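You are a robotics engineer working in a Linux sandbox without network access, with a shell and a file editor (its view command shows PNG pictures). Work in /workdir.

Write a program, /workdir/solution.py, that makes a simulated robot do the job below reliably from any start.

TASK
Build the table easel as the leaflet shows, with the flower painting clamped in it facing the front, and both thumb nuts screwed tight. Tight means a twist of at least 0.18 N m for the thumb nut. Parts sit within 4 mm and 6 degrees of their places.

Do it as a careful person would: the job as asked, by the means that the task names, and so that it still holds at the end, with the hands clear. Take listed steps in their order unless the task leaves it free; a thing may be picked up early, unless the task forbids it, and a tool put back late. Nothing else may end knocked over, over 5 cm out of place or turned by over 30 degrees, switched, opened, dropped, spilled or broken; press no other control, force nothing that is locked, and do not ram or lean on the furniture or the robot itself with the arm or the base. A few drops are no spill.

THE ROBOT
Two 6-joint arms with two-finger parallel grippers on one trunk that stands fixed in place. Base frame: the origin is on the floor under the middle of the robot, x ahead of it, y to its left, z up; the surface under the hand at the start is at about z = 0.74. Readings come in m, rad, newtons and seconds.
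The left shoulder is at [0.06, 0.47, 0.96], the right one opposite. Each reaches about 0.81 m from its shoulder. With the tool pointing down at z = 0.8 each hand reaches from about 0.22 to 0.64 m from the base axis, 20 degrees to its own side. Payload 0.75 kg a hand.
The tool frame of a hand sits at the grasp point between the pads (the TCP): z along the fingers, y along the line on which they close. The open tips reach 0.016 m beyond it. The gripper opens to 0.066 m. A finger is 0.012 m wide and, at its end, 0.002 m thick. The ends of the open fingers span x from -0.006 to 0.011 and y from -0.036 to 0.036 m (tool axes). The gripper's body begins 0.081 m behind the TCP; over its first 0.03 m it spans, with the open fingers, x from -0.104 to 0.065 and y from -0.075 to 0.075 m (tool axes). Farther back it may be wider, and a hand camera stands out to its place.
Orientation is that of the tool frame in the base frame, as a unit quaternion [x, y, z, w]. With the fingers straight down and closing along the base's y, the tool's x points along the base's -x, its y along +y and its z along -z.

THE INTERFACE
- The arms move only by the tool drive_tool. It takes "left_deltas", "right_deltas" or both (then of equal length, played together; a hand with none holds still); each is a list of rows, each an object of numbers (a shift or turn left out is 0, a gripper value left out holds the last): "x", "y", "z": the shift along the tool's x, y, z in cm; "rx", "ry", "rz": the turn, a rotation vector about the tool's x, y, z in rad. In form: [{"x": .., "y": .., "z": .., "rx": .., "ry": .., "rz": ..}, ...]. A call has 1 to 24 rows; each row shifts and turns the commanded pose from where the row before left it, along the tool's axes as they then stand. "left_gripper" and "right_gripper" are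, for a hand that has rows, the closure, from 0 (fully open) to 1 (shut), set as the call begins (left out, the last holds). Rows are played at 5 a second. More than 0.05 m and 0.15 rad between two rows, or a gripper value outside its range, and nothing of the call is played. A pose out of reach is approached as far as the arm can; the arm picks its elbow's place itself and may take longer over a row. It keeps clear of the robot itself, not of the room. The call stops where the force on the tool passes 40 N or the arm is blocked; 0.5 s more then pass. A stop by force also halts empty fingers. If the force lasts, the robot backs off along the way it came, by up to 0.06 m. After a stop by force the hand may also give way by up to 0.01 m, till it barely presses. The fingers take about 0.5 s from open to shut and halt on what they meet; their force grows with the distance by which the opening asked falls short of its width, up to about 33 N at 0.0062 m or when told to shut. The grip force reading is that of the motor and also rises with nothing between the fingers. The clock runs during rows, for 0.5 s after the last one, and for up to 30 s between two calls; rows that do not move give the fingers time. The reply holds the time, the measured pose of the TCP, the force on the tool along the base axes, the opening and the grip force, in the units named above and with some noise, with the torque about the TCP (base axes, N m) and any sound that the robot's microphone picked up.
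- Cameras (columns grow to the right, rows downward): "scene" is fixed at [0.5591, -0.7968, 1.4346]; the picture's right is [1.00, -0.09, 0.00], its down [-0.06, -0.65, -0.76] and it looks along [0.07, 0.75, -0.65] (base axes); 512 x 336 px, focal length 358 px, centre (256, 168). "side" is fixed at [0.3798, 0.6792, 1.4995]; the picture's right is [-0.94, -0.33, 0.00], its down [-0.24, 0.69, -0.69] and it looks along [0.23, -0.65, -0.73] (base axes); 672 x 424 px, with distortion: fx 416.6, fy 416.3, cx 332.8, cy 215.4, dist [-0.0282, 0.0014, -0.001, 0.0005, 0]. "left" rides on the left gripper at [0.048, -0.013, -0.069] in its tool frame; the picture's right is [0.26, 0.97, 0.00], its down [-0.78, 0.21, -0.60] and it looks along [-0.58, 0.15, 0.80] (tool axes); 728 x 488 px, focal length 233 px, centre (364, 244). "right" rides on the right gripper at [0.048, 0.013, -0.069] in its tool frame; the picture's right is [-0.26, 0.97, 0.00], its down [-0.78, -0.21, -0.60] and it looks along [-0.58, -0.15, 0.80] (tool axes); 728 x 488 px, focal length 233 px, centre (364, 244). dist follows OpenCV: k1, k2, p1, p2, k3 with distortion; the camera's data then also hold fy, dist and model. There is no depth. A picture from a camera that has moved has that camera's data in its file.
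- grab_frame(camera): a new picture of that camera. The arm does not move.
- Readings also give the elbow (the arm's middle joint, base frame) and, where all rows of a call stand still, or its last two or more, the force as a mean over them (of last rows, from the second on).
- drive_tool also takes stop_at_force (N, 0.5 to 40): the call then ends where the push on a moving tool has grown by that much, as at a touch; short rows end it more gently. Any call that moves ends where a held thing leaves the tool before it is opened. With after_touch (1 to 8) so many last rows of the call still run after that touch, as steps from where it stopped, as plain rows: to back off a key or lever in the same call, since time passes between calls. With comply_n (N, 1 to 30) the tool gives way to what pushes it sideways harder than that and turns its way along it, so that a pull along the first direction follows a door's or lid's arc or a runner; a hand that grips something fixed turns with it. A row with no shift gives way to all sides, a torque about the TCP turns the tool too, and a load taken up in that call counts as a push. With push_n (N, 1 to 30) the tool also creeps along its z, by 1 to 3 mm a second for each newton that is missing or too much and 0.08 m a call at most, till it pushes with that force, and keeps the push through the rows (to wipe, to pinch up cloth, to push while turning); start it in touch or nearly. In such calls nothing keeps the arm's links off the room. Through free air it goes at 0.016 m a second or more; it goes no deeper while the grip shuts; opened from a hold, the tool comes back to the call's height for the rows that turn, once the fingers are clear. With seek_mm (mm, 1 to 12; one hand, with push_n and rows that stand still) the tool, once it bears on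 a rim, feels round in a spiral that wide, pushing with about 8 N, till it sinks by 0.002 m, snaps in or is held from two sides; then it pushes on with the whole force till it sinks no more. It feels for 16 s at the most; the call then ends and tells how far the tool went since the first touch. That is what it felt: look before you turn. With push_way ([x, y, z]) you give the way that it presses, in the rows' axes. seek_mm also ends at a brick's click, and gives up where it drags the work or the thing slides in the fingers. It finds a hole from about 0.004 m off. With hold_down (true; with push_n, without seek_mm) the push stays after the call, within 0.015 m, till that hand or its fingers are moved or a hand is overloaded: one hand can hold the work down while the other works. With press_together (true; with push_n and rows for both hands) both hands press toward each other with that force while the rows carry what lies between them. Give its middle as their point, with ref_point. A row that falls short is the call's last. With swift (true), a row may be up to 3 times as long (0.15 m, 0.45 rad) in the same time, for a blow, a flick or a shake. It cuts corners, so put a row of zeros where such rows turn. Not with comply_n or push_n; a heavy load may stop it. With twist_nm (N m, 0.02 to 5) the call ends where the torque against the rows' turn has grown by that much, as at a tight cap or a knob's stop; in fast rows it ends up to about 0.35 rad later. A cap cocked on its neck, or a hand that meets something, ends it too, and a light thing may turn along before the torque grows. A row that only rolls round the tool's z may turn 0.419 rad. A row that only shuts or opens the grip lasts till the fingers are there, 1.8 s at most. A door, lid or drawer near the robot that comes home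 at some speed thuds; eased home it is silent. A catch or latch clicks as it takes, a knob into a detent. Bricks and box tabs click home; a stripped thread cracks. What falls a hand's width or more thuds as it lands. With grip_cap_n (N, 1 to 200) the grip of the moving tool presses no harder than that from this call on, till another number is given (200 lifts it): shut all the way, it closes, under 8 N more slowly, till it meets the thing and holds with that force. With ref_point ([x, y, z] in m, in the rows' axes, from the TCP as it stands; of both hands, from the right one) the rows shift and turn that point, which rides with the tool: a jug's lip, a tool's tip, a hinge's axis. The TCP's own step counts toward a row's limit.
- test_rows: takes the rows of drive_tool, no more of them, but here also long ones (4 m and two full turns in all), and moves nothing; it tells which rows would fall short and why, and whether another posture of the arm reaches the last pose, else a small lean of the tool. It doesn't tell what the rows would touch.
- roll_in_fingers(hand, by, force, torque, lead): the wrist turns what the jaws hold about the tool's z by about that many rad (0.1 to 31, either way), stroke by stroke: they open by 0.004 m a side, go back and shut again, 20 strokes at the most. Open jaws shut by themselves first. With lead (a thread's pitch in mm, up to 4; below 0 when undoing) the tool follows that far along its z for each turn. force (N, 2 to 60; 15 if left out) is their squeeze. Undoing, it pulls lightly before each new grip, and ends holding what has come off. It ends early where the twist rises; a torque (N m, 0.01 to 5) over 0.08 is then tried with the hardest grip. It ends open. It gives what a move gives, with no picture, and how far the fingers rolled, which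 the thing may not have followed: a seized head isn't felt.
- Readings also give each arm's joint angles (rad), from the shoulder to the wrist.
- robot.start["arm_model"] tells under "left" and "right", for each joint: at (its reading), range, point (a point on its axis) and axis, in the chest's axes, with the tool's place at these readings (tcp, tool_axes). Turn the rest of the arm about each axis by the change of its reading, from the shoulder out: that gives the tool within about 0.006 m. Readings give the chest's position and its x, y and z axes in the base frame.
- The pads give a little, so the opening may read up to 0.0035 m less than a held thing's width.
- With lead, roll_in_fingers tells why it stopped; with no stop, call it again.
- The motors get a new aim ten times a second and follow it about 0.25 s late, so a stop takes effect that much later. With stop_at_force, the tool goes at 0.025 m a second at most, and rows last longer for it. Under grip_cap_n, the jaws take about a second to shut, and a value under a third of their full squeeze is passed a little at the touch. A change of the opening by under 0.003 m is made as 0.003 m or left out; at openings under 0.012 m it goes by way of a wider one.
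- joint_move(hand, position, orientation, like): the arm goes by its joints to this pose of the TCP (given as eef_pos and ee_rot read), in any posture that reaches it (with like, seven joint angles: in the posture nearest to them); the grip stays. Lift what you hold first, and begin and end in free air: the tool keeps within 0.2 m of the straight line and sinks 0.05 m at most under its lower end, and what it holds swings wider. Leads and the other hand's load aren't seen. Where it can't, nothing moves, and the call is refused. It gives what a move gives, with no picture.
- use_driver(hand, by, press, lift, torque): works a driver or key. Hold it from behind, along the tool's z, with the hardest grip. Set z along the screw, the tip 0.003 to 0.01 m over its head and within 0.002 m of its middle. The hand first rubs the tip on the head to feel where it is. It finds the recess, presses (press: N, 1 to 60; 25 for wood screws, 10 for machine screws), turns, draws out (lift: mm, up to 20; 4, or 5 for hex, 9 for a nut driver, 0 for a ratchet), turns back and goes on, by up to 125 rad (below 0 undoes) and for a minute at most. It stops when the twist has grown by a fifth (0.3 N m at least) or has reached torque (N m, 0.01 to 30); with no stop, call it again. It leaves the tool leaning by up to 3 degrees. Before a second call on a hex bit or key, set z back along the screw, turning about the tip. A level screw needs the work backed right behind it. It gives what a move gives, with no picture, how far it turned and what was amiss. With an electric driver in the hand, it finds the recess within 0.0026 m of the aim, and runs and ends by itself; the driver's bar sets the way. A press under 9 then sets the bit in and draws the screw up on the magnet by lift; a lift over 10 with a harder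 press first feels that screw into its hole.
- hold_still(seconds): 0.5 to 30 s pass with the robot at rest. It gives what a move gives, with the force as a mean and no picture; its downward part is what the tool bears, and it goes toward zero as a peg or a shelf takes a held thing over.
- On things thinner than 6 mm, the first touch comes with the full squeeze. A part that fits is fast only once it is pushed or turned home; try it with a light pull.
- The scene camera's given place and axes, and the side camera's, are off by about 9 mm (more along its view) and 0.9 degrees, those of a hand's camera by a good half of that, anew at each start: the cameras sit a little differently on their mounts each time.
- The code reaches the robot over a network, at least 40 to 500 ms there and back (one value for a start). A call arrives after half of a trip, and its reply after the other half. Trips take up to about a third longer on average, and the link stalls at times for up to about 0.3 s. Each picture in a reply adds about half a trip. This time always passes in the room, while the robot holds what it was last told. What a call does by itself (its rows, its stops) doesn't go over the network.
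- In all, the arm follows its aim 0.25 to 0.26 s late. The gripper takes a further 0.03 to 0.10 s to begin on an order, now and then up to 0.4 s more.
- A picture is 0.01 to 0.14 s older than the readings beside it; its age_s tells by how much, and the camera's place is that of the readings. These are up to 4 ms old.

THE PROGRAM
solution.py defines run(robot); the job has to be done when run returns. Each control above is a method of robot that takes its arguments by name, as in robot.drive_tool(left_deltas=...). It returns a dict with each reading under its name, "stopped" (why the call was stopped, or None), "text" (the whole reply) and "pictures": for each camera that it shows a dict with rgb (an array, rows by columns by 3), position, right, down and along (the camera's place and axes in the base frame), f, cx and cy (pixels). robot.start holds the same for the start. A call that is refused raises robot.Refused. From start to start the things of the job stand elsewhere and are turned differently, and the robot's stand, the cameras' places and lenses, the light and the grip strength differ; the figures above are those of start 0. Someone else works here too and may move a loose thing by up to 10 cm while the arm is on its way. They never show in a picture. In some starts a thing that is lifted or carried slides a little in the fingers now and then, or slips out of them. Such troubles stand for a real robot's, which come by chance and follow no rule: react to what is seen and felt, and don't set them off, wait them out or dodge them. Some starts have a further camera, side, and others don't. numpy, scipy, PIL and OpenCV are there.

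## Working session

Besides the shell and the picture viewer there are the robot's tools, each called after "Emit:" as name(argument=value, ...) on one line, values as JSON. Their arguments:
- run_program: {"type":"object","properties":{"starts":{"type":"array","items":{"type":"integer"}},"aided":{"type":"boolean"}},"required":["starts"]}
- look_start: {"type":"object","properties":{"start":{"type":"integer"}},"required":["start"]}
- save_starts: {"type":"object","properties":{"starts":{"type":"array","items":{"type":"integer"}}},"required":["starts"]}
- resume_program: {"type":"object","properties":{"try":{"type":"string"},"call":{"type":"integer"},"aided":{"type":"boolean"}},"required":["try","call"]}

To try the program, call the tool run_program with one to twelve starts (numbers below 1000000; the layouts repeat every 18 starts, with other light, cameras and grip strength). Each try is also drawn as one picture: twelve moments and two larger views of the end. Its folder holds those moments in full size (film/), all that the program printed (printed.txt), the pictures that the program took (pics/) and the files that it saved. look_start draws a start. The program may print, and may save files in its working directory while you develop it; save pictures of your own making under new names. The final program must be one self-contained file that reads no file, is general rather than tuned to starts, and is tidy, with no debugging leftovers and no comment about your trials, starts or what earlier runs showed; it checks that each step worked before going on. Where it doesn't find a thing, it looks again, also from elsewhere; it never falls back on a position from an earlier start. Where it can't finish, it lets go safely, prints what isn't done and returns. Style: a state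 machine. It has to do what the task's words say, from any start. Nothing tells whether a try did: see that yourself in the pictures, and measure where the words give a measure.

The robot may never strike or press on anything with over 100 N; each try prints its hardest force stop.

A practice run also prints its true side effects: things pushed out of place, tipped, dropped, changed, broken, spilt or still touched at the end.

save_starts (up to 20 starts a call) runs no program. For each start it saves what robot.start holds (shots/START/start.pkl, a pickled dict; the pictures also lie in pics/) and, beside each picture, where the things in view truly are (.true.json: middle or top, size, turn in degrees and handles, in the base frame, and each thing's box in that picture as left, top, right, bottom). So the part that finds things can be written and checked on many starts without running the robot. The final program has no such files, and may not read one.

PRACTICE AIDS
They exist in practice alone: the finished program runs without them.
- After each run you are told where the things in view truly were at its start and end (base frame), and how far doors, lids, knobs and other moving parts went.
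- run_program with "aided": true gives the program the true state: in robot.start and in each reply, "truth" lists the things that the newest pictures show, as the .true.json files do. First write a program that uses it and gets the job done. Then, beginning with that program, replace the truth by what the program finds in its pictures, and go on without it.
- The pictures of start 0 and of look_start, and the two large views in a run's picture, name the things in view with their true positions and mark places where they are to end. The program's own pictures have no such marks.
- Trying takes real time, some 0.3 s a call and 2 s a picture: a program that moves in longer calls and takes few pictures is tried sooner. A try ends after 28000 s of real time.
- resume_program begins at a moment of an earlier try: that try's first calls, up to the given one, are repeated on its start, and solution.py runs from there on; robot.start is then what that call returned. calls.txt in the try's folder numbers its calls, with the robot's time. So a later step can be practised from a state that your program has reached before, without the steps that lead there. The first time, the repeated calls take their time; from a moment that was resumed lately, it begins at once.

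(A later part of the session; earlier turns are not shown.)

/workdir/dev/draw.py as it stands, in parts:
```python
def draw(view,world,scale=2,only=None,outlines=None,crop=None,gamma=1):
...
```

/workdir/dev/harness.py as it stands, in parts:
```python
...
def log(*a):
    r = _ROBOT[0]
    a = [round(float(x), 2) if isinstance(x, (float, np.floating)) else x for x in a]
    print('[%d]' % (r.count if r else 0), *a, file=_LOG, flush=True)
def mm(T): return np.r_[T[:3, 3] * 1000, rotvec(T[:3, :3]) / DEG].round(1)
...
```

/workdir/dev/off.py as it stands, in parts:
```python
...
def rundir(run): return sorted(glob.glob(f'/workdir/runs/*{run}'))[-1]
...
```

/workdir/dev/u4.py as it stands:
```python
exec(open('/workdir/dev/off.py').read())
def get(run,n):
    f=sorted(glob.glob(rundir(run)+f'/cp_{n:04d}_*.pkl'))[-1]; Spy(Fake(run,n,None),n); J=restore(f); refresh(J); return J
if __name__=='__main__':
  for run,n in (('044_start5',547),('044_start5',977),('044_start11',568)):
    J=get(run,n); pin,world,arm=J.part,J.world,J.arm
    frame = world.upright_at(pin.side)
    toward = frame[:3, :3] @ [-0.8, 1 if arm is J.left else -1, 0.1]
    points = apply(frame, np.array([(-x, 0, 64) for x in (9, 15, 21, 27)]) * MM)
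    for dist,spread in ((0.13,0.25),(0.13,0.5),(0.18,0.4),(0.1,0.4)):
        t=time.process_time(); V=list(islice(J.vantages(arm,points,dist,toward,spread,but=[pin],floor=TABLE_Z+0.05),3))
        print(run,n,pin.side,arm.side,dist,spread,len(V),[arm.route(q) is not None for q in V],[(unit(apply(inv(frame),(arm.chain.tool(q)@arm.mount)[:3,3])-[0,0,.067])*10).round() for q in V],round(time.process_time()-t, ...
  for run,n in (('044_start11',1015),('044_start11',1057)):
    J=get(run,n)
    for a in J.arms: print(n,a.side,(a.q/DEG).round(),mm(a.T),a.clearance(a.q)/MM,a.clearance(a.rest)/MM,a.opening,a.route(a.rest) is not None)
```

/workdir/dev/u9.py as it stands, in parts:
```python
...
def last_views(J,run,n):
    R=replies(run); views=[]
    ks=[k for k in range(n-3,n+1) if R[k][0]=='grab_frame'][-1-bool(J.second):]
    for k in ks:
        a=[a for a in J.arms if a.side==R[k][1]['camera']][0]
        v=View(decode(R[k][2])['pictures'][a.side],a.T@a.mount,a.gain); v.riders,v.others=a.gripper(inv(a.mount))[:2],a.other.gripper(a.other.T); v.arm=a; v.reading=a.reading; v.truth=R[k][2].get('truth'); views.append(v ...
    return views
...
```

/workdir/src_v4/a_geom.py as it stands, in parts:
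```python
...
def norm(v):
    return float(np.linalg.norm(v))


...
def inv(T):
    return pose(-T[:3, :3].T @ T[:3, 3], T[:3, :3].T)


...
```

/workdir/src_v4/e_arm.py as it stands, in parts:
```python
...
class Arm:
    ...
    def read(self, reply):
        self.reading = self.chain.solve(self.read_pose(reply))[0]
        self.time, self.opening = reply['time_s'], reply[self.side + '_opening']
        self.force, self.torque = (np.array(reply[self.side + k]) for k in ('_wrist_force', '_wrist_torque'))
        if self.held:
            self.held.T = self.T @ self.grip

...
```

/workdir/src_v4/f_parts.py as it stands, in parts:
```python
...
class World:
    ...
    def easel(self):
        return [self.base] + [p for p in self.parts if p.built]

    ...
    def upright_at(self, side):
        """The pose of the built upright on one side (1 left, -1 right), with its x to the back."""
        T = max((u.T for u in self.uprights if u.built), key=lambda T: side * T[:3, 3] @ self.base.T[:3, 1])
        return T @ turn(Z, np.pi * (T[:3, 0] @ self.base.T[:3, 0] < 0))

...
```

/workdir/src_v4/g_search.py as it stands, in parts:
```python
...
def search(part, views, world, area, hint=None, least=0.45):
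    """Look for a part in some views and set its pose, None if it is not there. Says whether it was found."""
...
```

View /workdir/v/a.png

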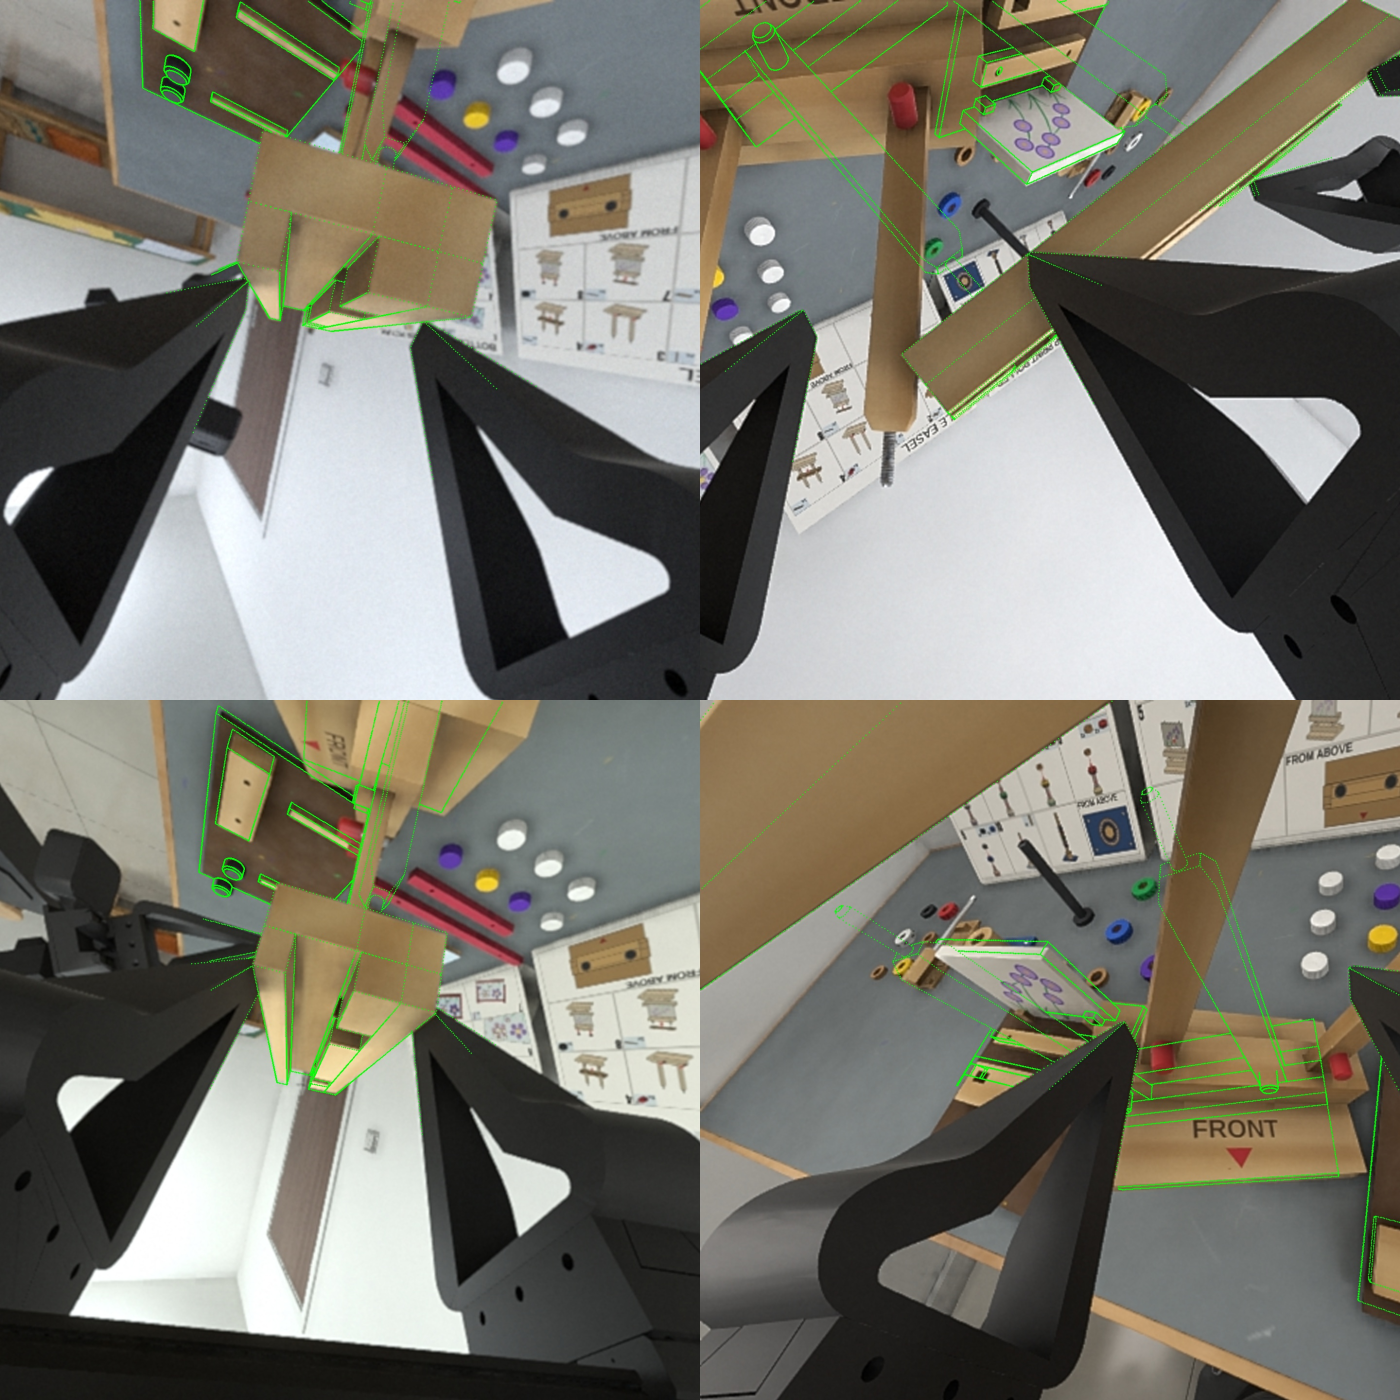

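```bash
cd /workdir && cat > dev/u16.py <<'EOF'
exec(open('/workdir/dev/u4.py').read().split("\nif __name__")[0])
for run in sys.argv[1:2]:
    for f in sorted(glob.glob(rundir(run)+'/cp_*.pkl')):
        n=int(os.path.basename(f)[3:7])
        if int(sys.argv[2])<=n<=int(sys.argv[3]):
            J=get(run,n); W=J.world
            print(os.path.basename(f).split('@')[0],mm(W.base.T),[mm(inv(W.base.T)@W.upright_at(s)) for s in (1,-1)])
EOF
python dev/u16.py 050_start107 270 402; python dev/u16.py 050_start104 385 493; awk '/== check3/{f=1} /== spot4/{f=0} f' runs/050_start107/log.txt | cut -c1-170
```

```text
cp_0270_release2 [523.1  45.8 740.   -0.2  -0.1  20.2] [array([ 0. , 59.9,  7.5, -0.1,  0.7,  0.5]), array([  0. , -60. ,   7.5,  -0. ,   0. ,   0. ])]
cp_0278_choose3 [524.   46.4 740.   -0.2  -0.3  19.8] [array([ 0.1, 59.9,  7.6,  0.1,  0.1,  0.6]), array([  0. , -60. ,   7.5,  -0. ,   0. ,   0. ])]
cp_0283_choose3 [526.   46.5 740.1   0.4  -0.3  20.6] [array([ 0.2, 60. ,  7.5,  0.2,  0.3,  0.4]), array([ -0.1, -60.1,   7.5,   0.1,   0.1,   0.4])]
cp_0289_choose3 [526.   46.5 740.1   0.4  -0.3  20.6] [array([ 0.2, 60. ,  7.5,  0.2,  0.3,  0.4]), array([ -0.1, -60.1,   7.5,   0.1,   0.1,   0.4])]
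cp_0299_carry3 [526.   46.5 740.1   0.4  -0.3  20.6] [array([ 0.2, 60. ,  7.5,  0.2,  0.3,  0.4]), array([ -0.1, -60.1,   7.5,   0.1,   0.1,   0.4])]
cp_0314_enter3 [523.3  45.7 739.7  -0.1   0.   19.9] [array([-0. , 60. ,  7.5, -0. ,  0. , -0.3]), array([  0.1, -60. ,   7.6,   0. ,  -0. ,   0.3])]
cp_0341_release3 [523.4  45.8 739.9  -0.1   0.   20.1] [array([-0. , 60. ,  7.5, -0.1, -0.1, -0.2]), array([  0. , -60. ,   7.5,  -0.1,   0.4,   0.2])]
cp_0350_choose4 [524.1  45.9 739.8  -0.   -0.   20.3] [array([-0. , 60. ,  7.5, -0.1,  0. , -0.2]), array([  0.1, -60. ,   7.5,  -0. ,  -0. ,   0.2])]
cp_0355_choose4 [524.8  46.4 740.6  -0.   -0.2  20.1] [array([-0. , 60. ,  7.5, -0. ,  0. , -0.3]), array([  0. , -60. ,   7.6,   0. ,  -0.1,  -0.3])]
cp_0360_choose4 [526.1  46.4 740.1   0.2  -0.3  20.9] [array([ 0.2, 60.1,  7.5,  0.2,  0.3,  0.4]), array([ -0.1, -60. ,   7.5,   0.1,   0. ,   0.5])]
cp_0365_choose4 [526.1  46.4 740.1   0.2  -0.3  20.9] [array([ 0.2, 60.1,  7.5,  0.2,  0.3,  0.4]), array([ -0.1, -60. ,   7.5,   0.1,   0. ,   0.5])]
cp_0376_carry4 [526.1  46.4 740.1   0.2  -0.3  20.9] [array([ 0.2, 60.1,  7.5,  0.2,  0.3,  0.4]), array([ -0.1, -60. ,   7.5,   0.1,   0. ,   0.5])]
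cp_0402_enter4 [527.6  50.3 740.   -0.   -0.5  15. ] [array([-0.1, 60.1,  7.5, -0.7, -0.6,  0. ]), array([ -0.1, -60.1,   7.4,   0.6,  -0.1,  -0. ])]
cp_0385_release3 [573.9  19.1 740.1   0.1  -0.   28.2] [array([-0.1, 60. ,  7.5,  0. ,  0.2,  0.1]), array([  0. , -60.1,   7.5,   0.2,   0.4,   0.6])]
cp_0394_choose4 [574.2  19.2 740.    0.1  -0.1  28.4] [array([-0.1, 60. ,  7.5,  0.1,  0.3, -0.1]), array([ -0. , -60.1,   7.5,   0. ,   0. ,   0.3])]
cp_0418_choose4 [561.7   9.3 739.7  -0.   -0.1  26.4] [array([-0. , 60. ,  7.5, -0. , -0. , -0. ]), array([  0. , -60.1,   7.5,   0.1,   0.3,   0.1])]
cp_0423_choose4 [561.1   9.1 739.6   0.1  -0.1  26.5] [array([-0. , 60. ,  7.5,  0. , -0. , -0. ]), array([  0.1, -60. ,   7.5,  -0.1,   0.1,  -0.2])]
cp_0428_choose4 [562.    8.8 739.6   0.3  -0.1  26.6] [array([ 0.2, 60. ,  7.5,  0.2,  0.5,  0.4]), array([ -0.1, -60.1,   7.5,   0.1,   0.2,   0.6])]
cp_0433_choose4 [562.    8.8 739.6   0.3  -0.1  26.6] [array([ 0.2, 60. ,  7.5,  0.2,  0.5,  0.4]), array([ -0.1, -60.1,   7.5,   0.1,   0.2,   0.6])]
cp_0445_set_down4 [562.    8.8 739.6   0.3  -0.1  26.6] [array([ 0.2, 60. ,  7.5,  0.2,  0.5,  0.4]), array([ -0.1, -60.1,   7.5,   0.1,   0.2,   0.6])]
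cp_0454_choose4 [562.    8.8 739.6   0.3  -0.1  26.6] [array([ 0.2, 60. ,  7.5,  0.2,  0.5,  0.4]), array([ -0.1, -60.1,   7.5,   0.1,   0.2,   0.6])]
cp_0459_choose4 [562.    8.8 739.6   0.3  -0.1  26.6] [array([ 0.2, 60. ,  7.5,  0.2,  0.5,  0.4]), array([ -0.1, -60.1,   7.5,   0.1,   0.2,   0.6])]
cp_0471_carry4 [562.    8.8 739.6   0.3  -0.1  26.6] [array([ 0.2, 60. ,  7.5,  0.2,  0.5,  0.4]), array([ -0.1, -60.1,   7.5,   0.1,   0.2,   0.6])]
cp_0493_enter4 [560.6   9.1 736.4  -0.2   0.   22.9] [array([ 0. , 60. ,  7.4, -0.2,  0.1,  0. ]), array([ -0. , -60. ,   7.5,   0.2,   0. ,   0. ])]
[343] == check3 t=754
[345] locate stop pin -1 0.9 75 [ 0.9  0.5  0.2  0.1 -1.3 -0.1]
[350] == choose4 t=775
[350] == see_pin4 t=775
[353] sight [0.74, 0.74, 0.74]
[353] pin -1 right 0.86 0.0 [-9.1 -9.6  0.6] ([-0.3], ([0.528, 0.043], -70.0))
[355] == choose4 t=791
[355] == see_pin4 t=791
[358] sight [0.82]
[358] pin 1 left 0.9 0.25 [-9.3  9.9  1.1] ([0.9], ([0.528, 0.043], -70.0))
[360] == choose4 t=813
```

```bash
cd /workdir && cat dev/draw.py && cat > /tmp/t.py <<'EOF'
exec(open('/workdir/dev/u9.py').read().split("\nif __name__")[0])
ims=[]
for run,n in (('050_start104',493),('050_start107',402)):
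    J=get(run,n); V=last_views(J,run,n)
    for p in J.world.uprights+J.world.pins: print(p.name,p.side,mm(p.T),np.linalg.det(p.T))
    print([mm(v.T) for v in V]); print([ (t['name'],t['centre'],t['yaw']) for t in (V[1].truth['things'] if isinstance(V[1].truth,dict) else V[1].truth) if 'easel' in t['name']])
    ims.append(np.hstack([draw(v,J.world.easel(),1) for v in V]))
cv2.imwrite('/workdir/v/a.png',np.vstack(ims))
EOF
python /tmp/t.py
```

```text
def draw(view,world,scale=2,only=None,outlines=None,crop=None,gamma=1):
    rgb=view.rgb if gamma==1 else (255*(view.rgb/255.)**gamma).astype(np.uint8)
    im=cv2.resize(rgb[:,:,::-1],None,fx=scale,fy=scale,interpolation=cv2.INTER_CUBIC)
    def pt(p): return tuple(np.round(((p+0.5)*scale-0.5)*16).astype(int))
    bodies=world+view.grippers()
    for b in (bodies if only is None else only):
        sh,T=b.shape,b.T
        if not len(sh.points): continue
        w=apply(T,sh.points);px,d=view.project(w);eye=view.T[:3,3]
        facing=np.einsum('nij,nj->ni',sh.normals,apply(inv(T),eye)-sh.points)>0
        k=np.flatnonzero((d>0.02)&view.inside(px,0)&np.where(sh.smooth,facing.sum(1)==1,facing.any(1)))
        k=k[cast(bodies,eye,view.rays(px[k]))[0]>np.linalg.norm(w[k]-eye,axis=1)-0.7e-3]
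        a=np.round((px[k]+0.5)*scale-0.5).astype(int); [cv2.circle(im,(int(x),int(y)),1 if scale>1 else 0,(0,255,0),-1) for x,y in a]
    for o in outlines or []:
        for p,f in zip(o.target,o.strength>0): cv2.circle(im,pt(p),16,(255,0,255) if f else (0,0,255),-1,8,4)
    if crop is not None: im=im[max(0,int(crop[1]*scale)):int(crop[3]*scale),max(0,int(crop[0]*scale)):int(crop[2]*scale)]
    return im
upright 1 [ 537.3   64.5  743.7   -0.1   -0.5 -157.1] 0.9999999999999998
upright -1 [ 583.9  -46.1  744.1   -0.1    0.  -157.1] 1.0
stop pin -1 [594.1 -42.  811.1  54.  -73.  -21.4] 1.0
stop pin 1 [ 547.2   69.1  810.7  112.3   12.3 -108.5] 0.9999999999999997
[array([ 471.3,  162.8, 1040.2,   81.1,   32.6,   16.2]), array([ 464. , -142.8, 1045.3,  103.1,   81.4,   96. ])]
[('easel upright', [0.596, -0.046, 0.942], -69.0), ('easel upright', [0.631, -0.134, 0.869], -69.0), ('easel ledge', [0.556, 0.008, 1.02], -67.0), ('easel base', [0.584, -0.028, 0.819], -69.0)]
upright 1 [ 511.9  108.3  747.4    1.6   -1.  -164.9] 1.0000000000000002
upright -1 [ 543.1   -7.7  747.6    0.7    0.8 -165. ] 0.9999999999999999
stop pin 1 [520.7 111.3 814.6  56.3 -74.1 -34.5] 0.9999999999999996
stop pin -1 [ 554.1   -5.2  814.6 -102.8  -54.   113.2] 0.9999999999999996
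[array([ 456. ,  229.6, 1062.6,   93.2,   31. ,   10.3]), array([ 444.4,  -73. , 1042.5, -113.2,   95.3,   -5.8])]
[('easel upright', [0.547, 0.005, 0.938], -70.0), ('easel upright', [0.581, -0.089, 0.872], -70.0), ('easel ledge', [0.528, 0.047, 1.031], -74.0), ('easel base', [0.539, 0.015, 0.814], -70.0)]
```

View /workdir/v/a.png

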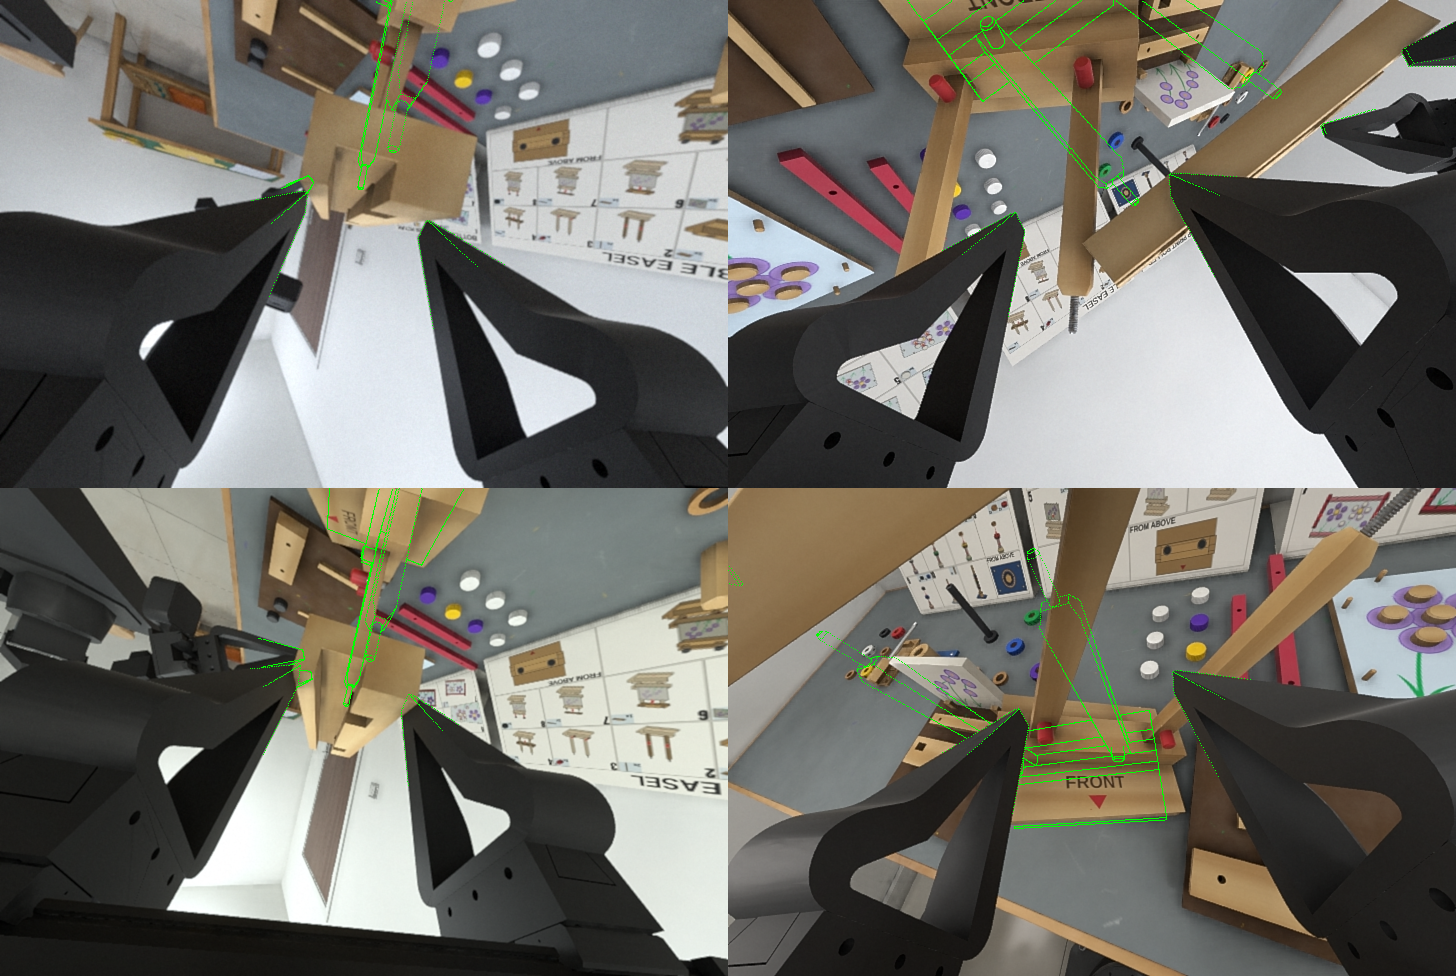

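```bash
cd /workdir && cat > dev/slides.py <<'EOF'
import sys,glob,re,os
import numpy as np
for d in sorted(sum([glob.glob('/workdir/runs/%s_start*'%a) for a in sys.argv[1:]],[])):
    st=None
    for l in open(d+'/log.txt'):
        m=re.search(r'== (\D+\d+)',l)
        if m: st=m.group(1)
        v=re.search(r' hold (\[[^\]]*\]) (\d+) \[([^\]]*)\]',l)
        if v:
            x=np.array(v.group(3).split(),float); sh=eval(v.group(1))
            if np.linalg.norm(x[:3])>5 or np.abs(x[3:]).max()>4 or max(sh)<0.45: print(os.path.basename(d)[:3],os.path.basename(d)[9:],l.split()[0],st,sh,v.group(2),x)
EOF
python dev/slides.py 045 047 048 050 | grep -v " 104 \[5\| 107 \[4"
```

```text
045 14 [437] align4 [0.14, 0.55] 268 [-0.2  0.1 -0.2  0.2 11.4 -0.3]
045 14 [442] align4 [0.38, 0.66] 285 [-0.1 -0.   0.  -0.1 -6.   0.2]
045 14 [575] take5 [0.19, 0.69] 184 [ 0.1  1.4  2.6 -6.1 -4.6 -0.6]
045 14 [586] align5 [0.43, 0.49] 290 [-0.3  0.5  2.4  5.2 -3.5  0.3]
045 15 [458] take4 [0.96] 200 [-0.3 -0.6  0.   1.2 -7.4  0.8]
045 16 [648] take5 [0.38, 0.77] 193 [-0.5  0.9 -0.5 -5.9 -5.4  1.4]
045 16 [659] align5 [0.43, 0.75] 264 [ 0.2 -0.1 -0.2  5.2 -4.8 -1.3]
045 18 [562] align5 [0.32, 0.63] 213 [ 0.7 -0.8 -1.8 -0.4 -5.8  1. ]
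045 18 [808] align7 [0.24, 0.55] 400 [ 2.2  0.2  2.3 -0.7  5.5  0.8]
047 10 [318] align3 [0.42, 0.17] 48 [-0.2  0.  -0.6 -0.2  1.  -0. ]
047 17 [744] align3 [0.44, 0.42] 34 [-1.3  0.7 -0.1 -0.1  0.5 -0.1]
047 3 [515] take5 [0.66, 0.79] 200 [-0.3 -0.2 -0.2 -6.4 -7.3  0. ]
047 3 [526] align5 [0.91] 345 [ 0.2 -0.2 -0.1  5.2 -3.   0.2]
047 9 [573] take5 [0.53, 0.86] 155 [-2.2  2.2  0.1 -4.6 -0.7  0.3]
048 36 [340] align3 [0.33, 0.18] 44 [-0.1 -0.6  0.2 -0.2 -0.7  0. ]
048 36 [343] align3 [0.44, 0.24] 47 [-0.2  0.   0.1 -0.2  3.3  0. ]
048 36 [346] align3 [0.37, 0.24] 52 [ 0.  -0.1 -0.4  0.3  0.5 -0. ]
048 36 [708] enter7 [0.31, 0.53] 400 [ 0.8  0.1  1.2 -0.   6.5  0.6]
048 38 [402] align4 [0.46, 0.72] 367 [ 0.  -0.1 -0.4 -0.1  4.6  0. ]
048 38 [574] align6 [0.78, 0.73] 283 [-3.2  0.   4.3  0.1  0.   0.1]
048 40 [324] align3 [0.42, 0.26] 57 [-0.3  0.1 -0.  -0.   2.  -0. ]
048 41 [320] align3 [0.43, 0.26] 66 [ 1.6 -0.1 -0.1  0.6  0.2 -0. ]
048 41 [324] align3 [0.33, 0.21] 63 [-0.  -0.1  0.2 -0.3 -0.7 -0. ]
048 43 [473] take5 [0.91] 173 [-1.5 -0.7  4.5 -3.7 -4.3 -0.4]
048 43 [491] align5 [0.83, 0.81] 218 [-3.1  0.9  5.   2.1 -0.4  0.7]
048 47 [673] take7 [0.26, 0.2] 50 [-0.9 -0.3  0.7 -0.1  0.6  0. ]
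048 49 [522] align4 [0.31, 0.79] 372 [ 0.1  0.  -0.  -0.3  6.1  0.3]
048 52 [483] take5 [0.29, 0.77] 185 [-0.6  0.1  0.2 -6.6 -5.4  0.9]
048 52 [494] align5 [0.54, 0.78] 254 [-0.6  0.1  0.7  5.8 -5.6  0.2]
050 100 [749] align8 [0.32, 0.76] 108 [ 0.6 -0.  -8.9 -0.7  0.9 -0. ]
050 101 [335] align3 [0.44, 0.2] 65 [ 0.  -0.  -0.1  0.1  0.1  0. ]
050 101 [626] take7 [0.36, 0.19] 77 [-0.5  0.1  0.1 -0.4  0.   0.3]
050 102 [610] align5 [0.68, 0.63] 273 [ 2.  -0.3  1.9 -0.1 -4.3  0.2]
050 103 [450] recover3 [0.42, 0.3] 92 [-0.1 -0.   0.2  0.1 -0.1 -0.1]
050 104 [444] take4 [0.97] 200 [-1.1  0.3  9.4 -0.2 -0.2 -0.2]
050 104 [470] take4 [0.16, 0.11] 179 [ 1.   0.4 -0.4 -0.4  0.2  0.6]
050 104 [480] align4 [0.12, 0.64] 287 [15.  -0.1  8.2  0.6 -1.9 -0.7]
050 105 [533] align5 [0.31, 0.75] 225 [ 1.2 -1.1 -2.9  0.3 -6.5  0.6]
050 106 [415] align4 [0.55, 0.73] 257 [ 0.3 -0.   0.  -0.1  8.9 -0. ]
050 106 [507] take5 [0.45, 0.84] 133 [-0.8 -0.1  0.6 -6.4 -8.2  0.7]
050 106 [518] align5 [0.5, 0.75] 210 [ 0.4 -0.1 -1.   5.8 -6.4  0.5]
050 107 [375] take4 [0.1, 0.69] 153 [ 2.8 -0.4 15.2 -0.7  0.2  0.4]
050 107 [392] align4 [0.57, 0.7] 298 [ 0.3 -0.1 -0.5  0.1 -6.  -0.2]
050 107 [395] align4 [0.58, 0.76] 304 [ 0.3  0.   0.1 -0.3 -5.3  0.1]
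050 108 [375] align3 [0.38, 0.13] 61 [-0.9 -0.6 -0.1 -0.   1.4  0. ]
050 108 [379] align3 [0.43, 0.17] 55 [-0.1  0.  -0.4  0.1  1.7 -0. ]
050 108 [382] align3 [0.39, 0.11] 68 [-0.2  0.   0.1 -0.1  0.4 -0. ]
050 108 [531] take5 [0.7, 0.84] 162 [-0.5 -0.  -1.   6.8  7.9  0.5]
050 108 [542] align5 [0.9, 0.87] 244 [ 0.1  0.  -0.3 -5.6  2.   0. ]
050 109 [460] take5 [0.98] 200 [-0.1 -0.3  0.6 -3.1 -6.4 -0.1]
050 110 [493] take5 [0.96] 200 [-0.1  0.5  1.3 -4.2  1.6  2.2]
050 111 [521] take5 [0.44, 0.85] 149 [-0.4  1.3  1.4 -6.1 -6.9  0.1]
050 111 [532] align5 [0.45, 0.78] 243 [ 1.  -0.5 -2.   5.  -4.4  0.8]
```

```bash
cd /workdir && cat > dev/shares.py <<'EOF'
import sys,glob,re,os
import numpy as np
R={}
for d in sorted(sum([glob.glob('/workdir/runs/%s_start*'%a) for a in sys.argv[1:]],[])):
    st=None
    for l in open(d+'/log.txt'):
        m=re.search(r'== (\D+\d+)',l)
        if m: st=m.group(1)
        if ' see [' in l:
            x=[(int(a),int(b)) for a,b in re.findall(r'[a-z]{2}(\d+)/(\d+)',l)]
            e=np.array(x[:-1]); s=(e[:,0]@e[:,1])/(e[:,1].sum()+1)
            R.setdefault(st[-1],[]).append((round(s),x[-1][0],int(e[:,1].sum()),os.path.basename(d)[9:]+l.split()[0]+st[:2]))
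for k,v in sorted(R.items()):
    print(k,len(v),'easel',np.percentile([a[0] for a in v],[5,50]),[(a[0],a[2],a[3]) for a in sorted(v)[:4] ])
    print('      part',np.percentile([a[1] for a in v],[5,50]),[(a[1],a[3]) for a in sorted(v,key=lambda a:a[1])[:5]])
EOF
python dev/shares.py 047 048 050; grep -B6 -A22 "TROUBLE" runs/050_start105/log.txt | cut -c1-150 | sed 's/  */ /g' | head -40
```

```text
0 140 easel [68. 75.] [(67, 222, '111[112]al'), (67, 252, '10[138]in'), (67, 283, '100[138]en'), (68, 245, '108[168]in')]
      part [65. 79.] [(60, '38[124]al'), (60, '38[127]al'), (60, '38[129]al'), (61, '108[148]al'), (64, '110[120]al')]
1 145 easel [72.2 83. ] [(66, 504, '10[178]al'), (69, 475, '10[194]en'), (71, 526, '10[181]al'), (71, 533, '43[192]al')]
      part [70. 84.] [(63, '3[214]al'), (64, '109[193]al'), (65, '104[191]al'), (67, '3[222]en'), (68, '3[209]al')]
2 138 easel [73. 85.] [(70, 745, '52[281]en'), (71, 818, '9[362]in'), (72, 665, '10[268]in'), (72, 580, '106[277]al')]
      part [42.7 66. ] [(33, '8[311]en'), (38, '8[340]en'), (38, '8[354]en'), (39, '8[351]en'), (41, '8[362]en')]
3 202 easel [71. 79.] [(58, 835, '109[321]al'), (59, 929, '109[317]al'), (60, 730, '109[333]en'), (63, 724, '109[325]al')]
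      part [36.05 53.  ] [(29, '41[342]en'), (32, '41[324]al'), (32, '108[391]en'), (33, '52[345]en'), (34, '36[340]al')]
4 145 easel [19.6 77. ] [(6, 465, '104[506]en'), (7, 527, '104[514]en'), (11, 541, '104[480]al'), (12, 532, '104[489]al')]
      part [48.2 80. ] [(9, '107[436]in'), (11, '104[480]al'), (15, '104[506]en'), (16, '107[417]en'), (17, '104[514]en')]
5 115 easel [61.7 68. ] [(54, 566, '109[499]en'), (57, 559, '17[908]al'), (58, 414, '105[533]al'), (59, 535, '106[518]al')]
      part [54.6 84. ] [(28, '52[494]al'), (31, '105[533]al'), (34, '106[518]al'), (47, '12[576]en'), (47, '111[532]al')]
6 107 easel [46.9 73. ] [(39, 388, '17[990]en'), (39, 363, '108[638]en'), (42, 406, '10[576]en'), (43, 393, '43[587]en')]
      part [64.3 76. ] [(60, '105[609]en'), (60, '109[561]al'), (61, '106[596]al'), (61, '106[610]en'), (62, '9[674]al')]
7 105 easel [63.2 73. ] [(58, 134, '40[638]en'), (61, 561, '103[836]al'), (62, 560, '106[673]in'), (63, 88, '40[642]in')]
      part [53.6 76. ] [(16, '36[708]en'), (23, '47[682]al'), (48, '17[1053]in'), (50, '109[658]in'), (51, '36[721]in')]
8 87 easel [57. 65.] [(53, 773, '38[702]al'), (54, 727, '38[705]al'), (55, 741, '38[713]en'), (56, 722, '100[760]al')]
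      part [59.9 80. ] [(27, '100[749]al'), (54, '10[682]al'), (57, '102[847]re'), (57, '106[726]en'), (59, '102[844]en')]
9 90 easel [51.45 66.  ] [(39, 661, '12[1070]al'), (41, 656, '12[1073]al'), (42, 653, '12[1076]al'), (51, 669, '38[957]en')]
      part [68.35 80.  ] [(33, '3[955]al'), (64, '8[1026]en'), (64, '106[1013]en'), (66, '8[1020]al'), (67, '52[998]en')]
[390] shut 50.4 33.4
[392] hold [0.79] 171 [-0.1 0.6 0.1 0.2 -0. -0.2]
[393] == carry4 t=831
[394] glance 0.97 [-0.5 2.6 -0.9]
[394] carry 0.11 0 [-36.2 19.6 86.1 -58.4 31.8 71.2]
[395] STOP drive_tool stopped in row 8 (left hand): the held thing left the tool; the commanded pose is now the measured one
[395] TROUBLE the ledge has left the fingers
[395] == recover4 t=837
[400] sight [0.77]
[400] easel [528.4 -35. 739.4 0.1 -0.2 22.7] [-0.8 0.4 -1.3 0.1 -0.2 0.2]
[401] == choose4 t=849
[401] == seek4 t=849
[405] seek ledge [444.7 232.1 748.9] ba90 pa82 up83 le98 cl98 he98 ra131 th88 th85
[406] == choose4 t=859
[406] == spot4 t=859
[411] spot ledge 1.0 [ 0.7 -0.4 -0. ] 0.42
[412] == choose4 t=872
[412] plan ledge left 1.86 inf 0 [-7.5 92. 14. ] [ 0. 0.7 -0.7 1. 0. 0. 0. -0.7 -0.7]
[412] == take4 t=872
[416] confirm [0.0, 0.86]
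[416] reach ledge 0.86 [-0.4 -1.9 0.5] [ 0.2 -0.8 -0.4 -0.1 0.6 0.2]
[418] confirm [0.0, 0.85]
[418] reach ledge 0.85 [ 0. -0. -0.1] [-0.7 -0.6 -0.7 -0.2 0.5 0.1]
[421] at grasp [-0.5 -0.5 0.1 0.5 0.2 -0.2]
[422] shut 50.4 32.4
[424] hold [0.97] 200 [-0.5 0.3 0. 0.2 -0. 0.2]
[425] == carry4 t=898
[426] glance 0.97 [ 0.6 3. -0.1]
[426] carry 0.51 0 [-38.1 21.9 74.5 -28.4 45.4 42.2]
```

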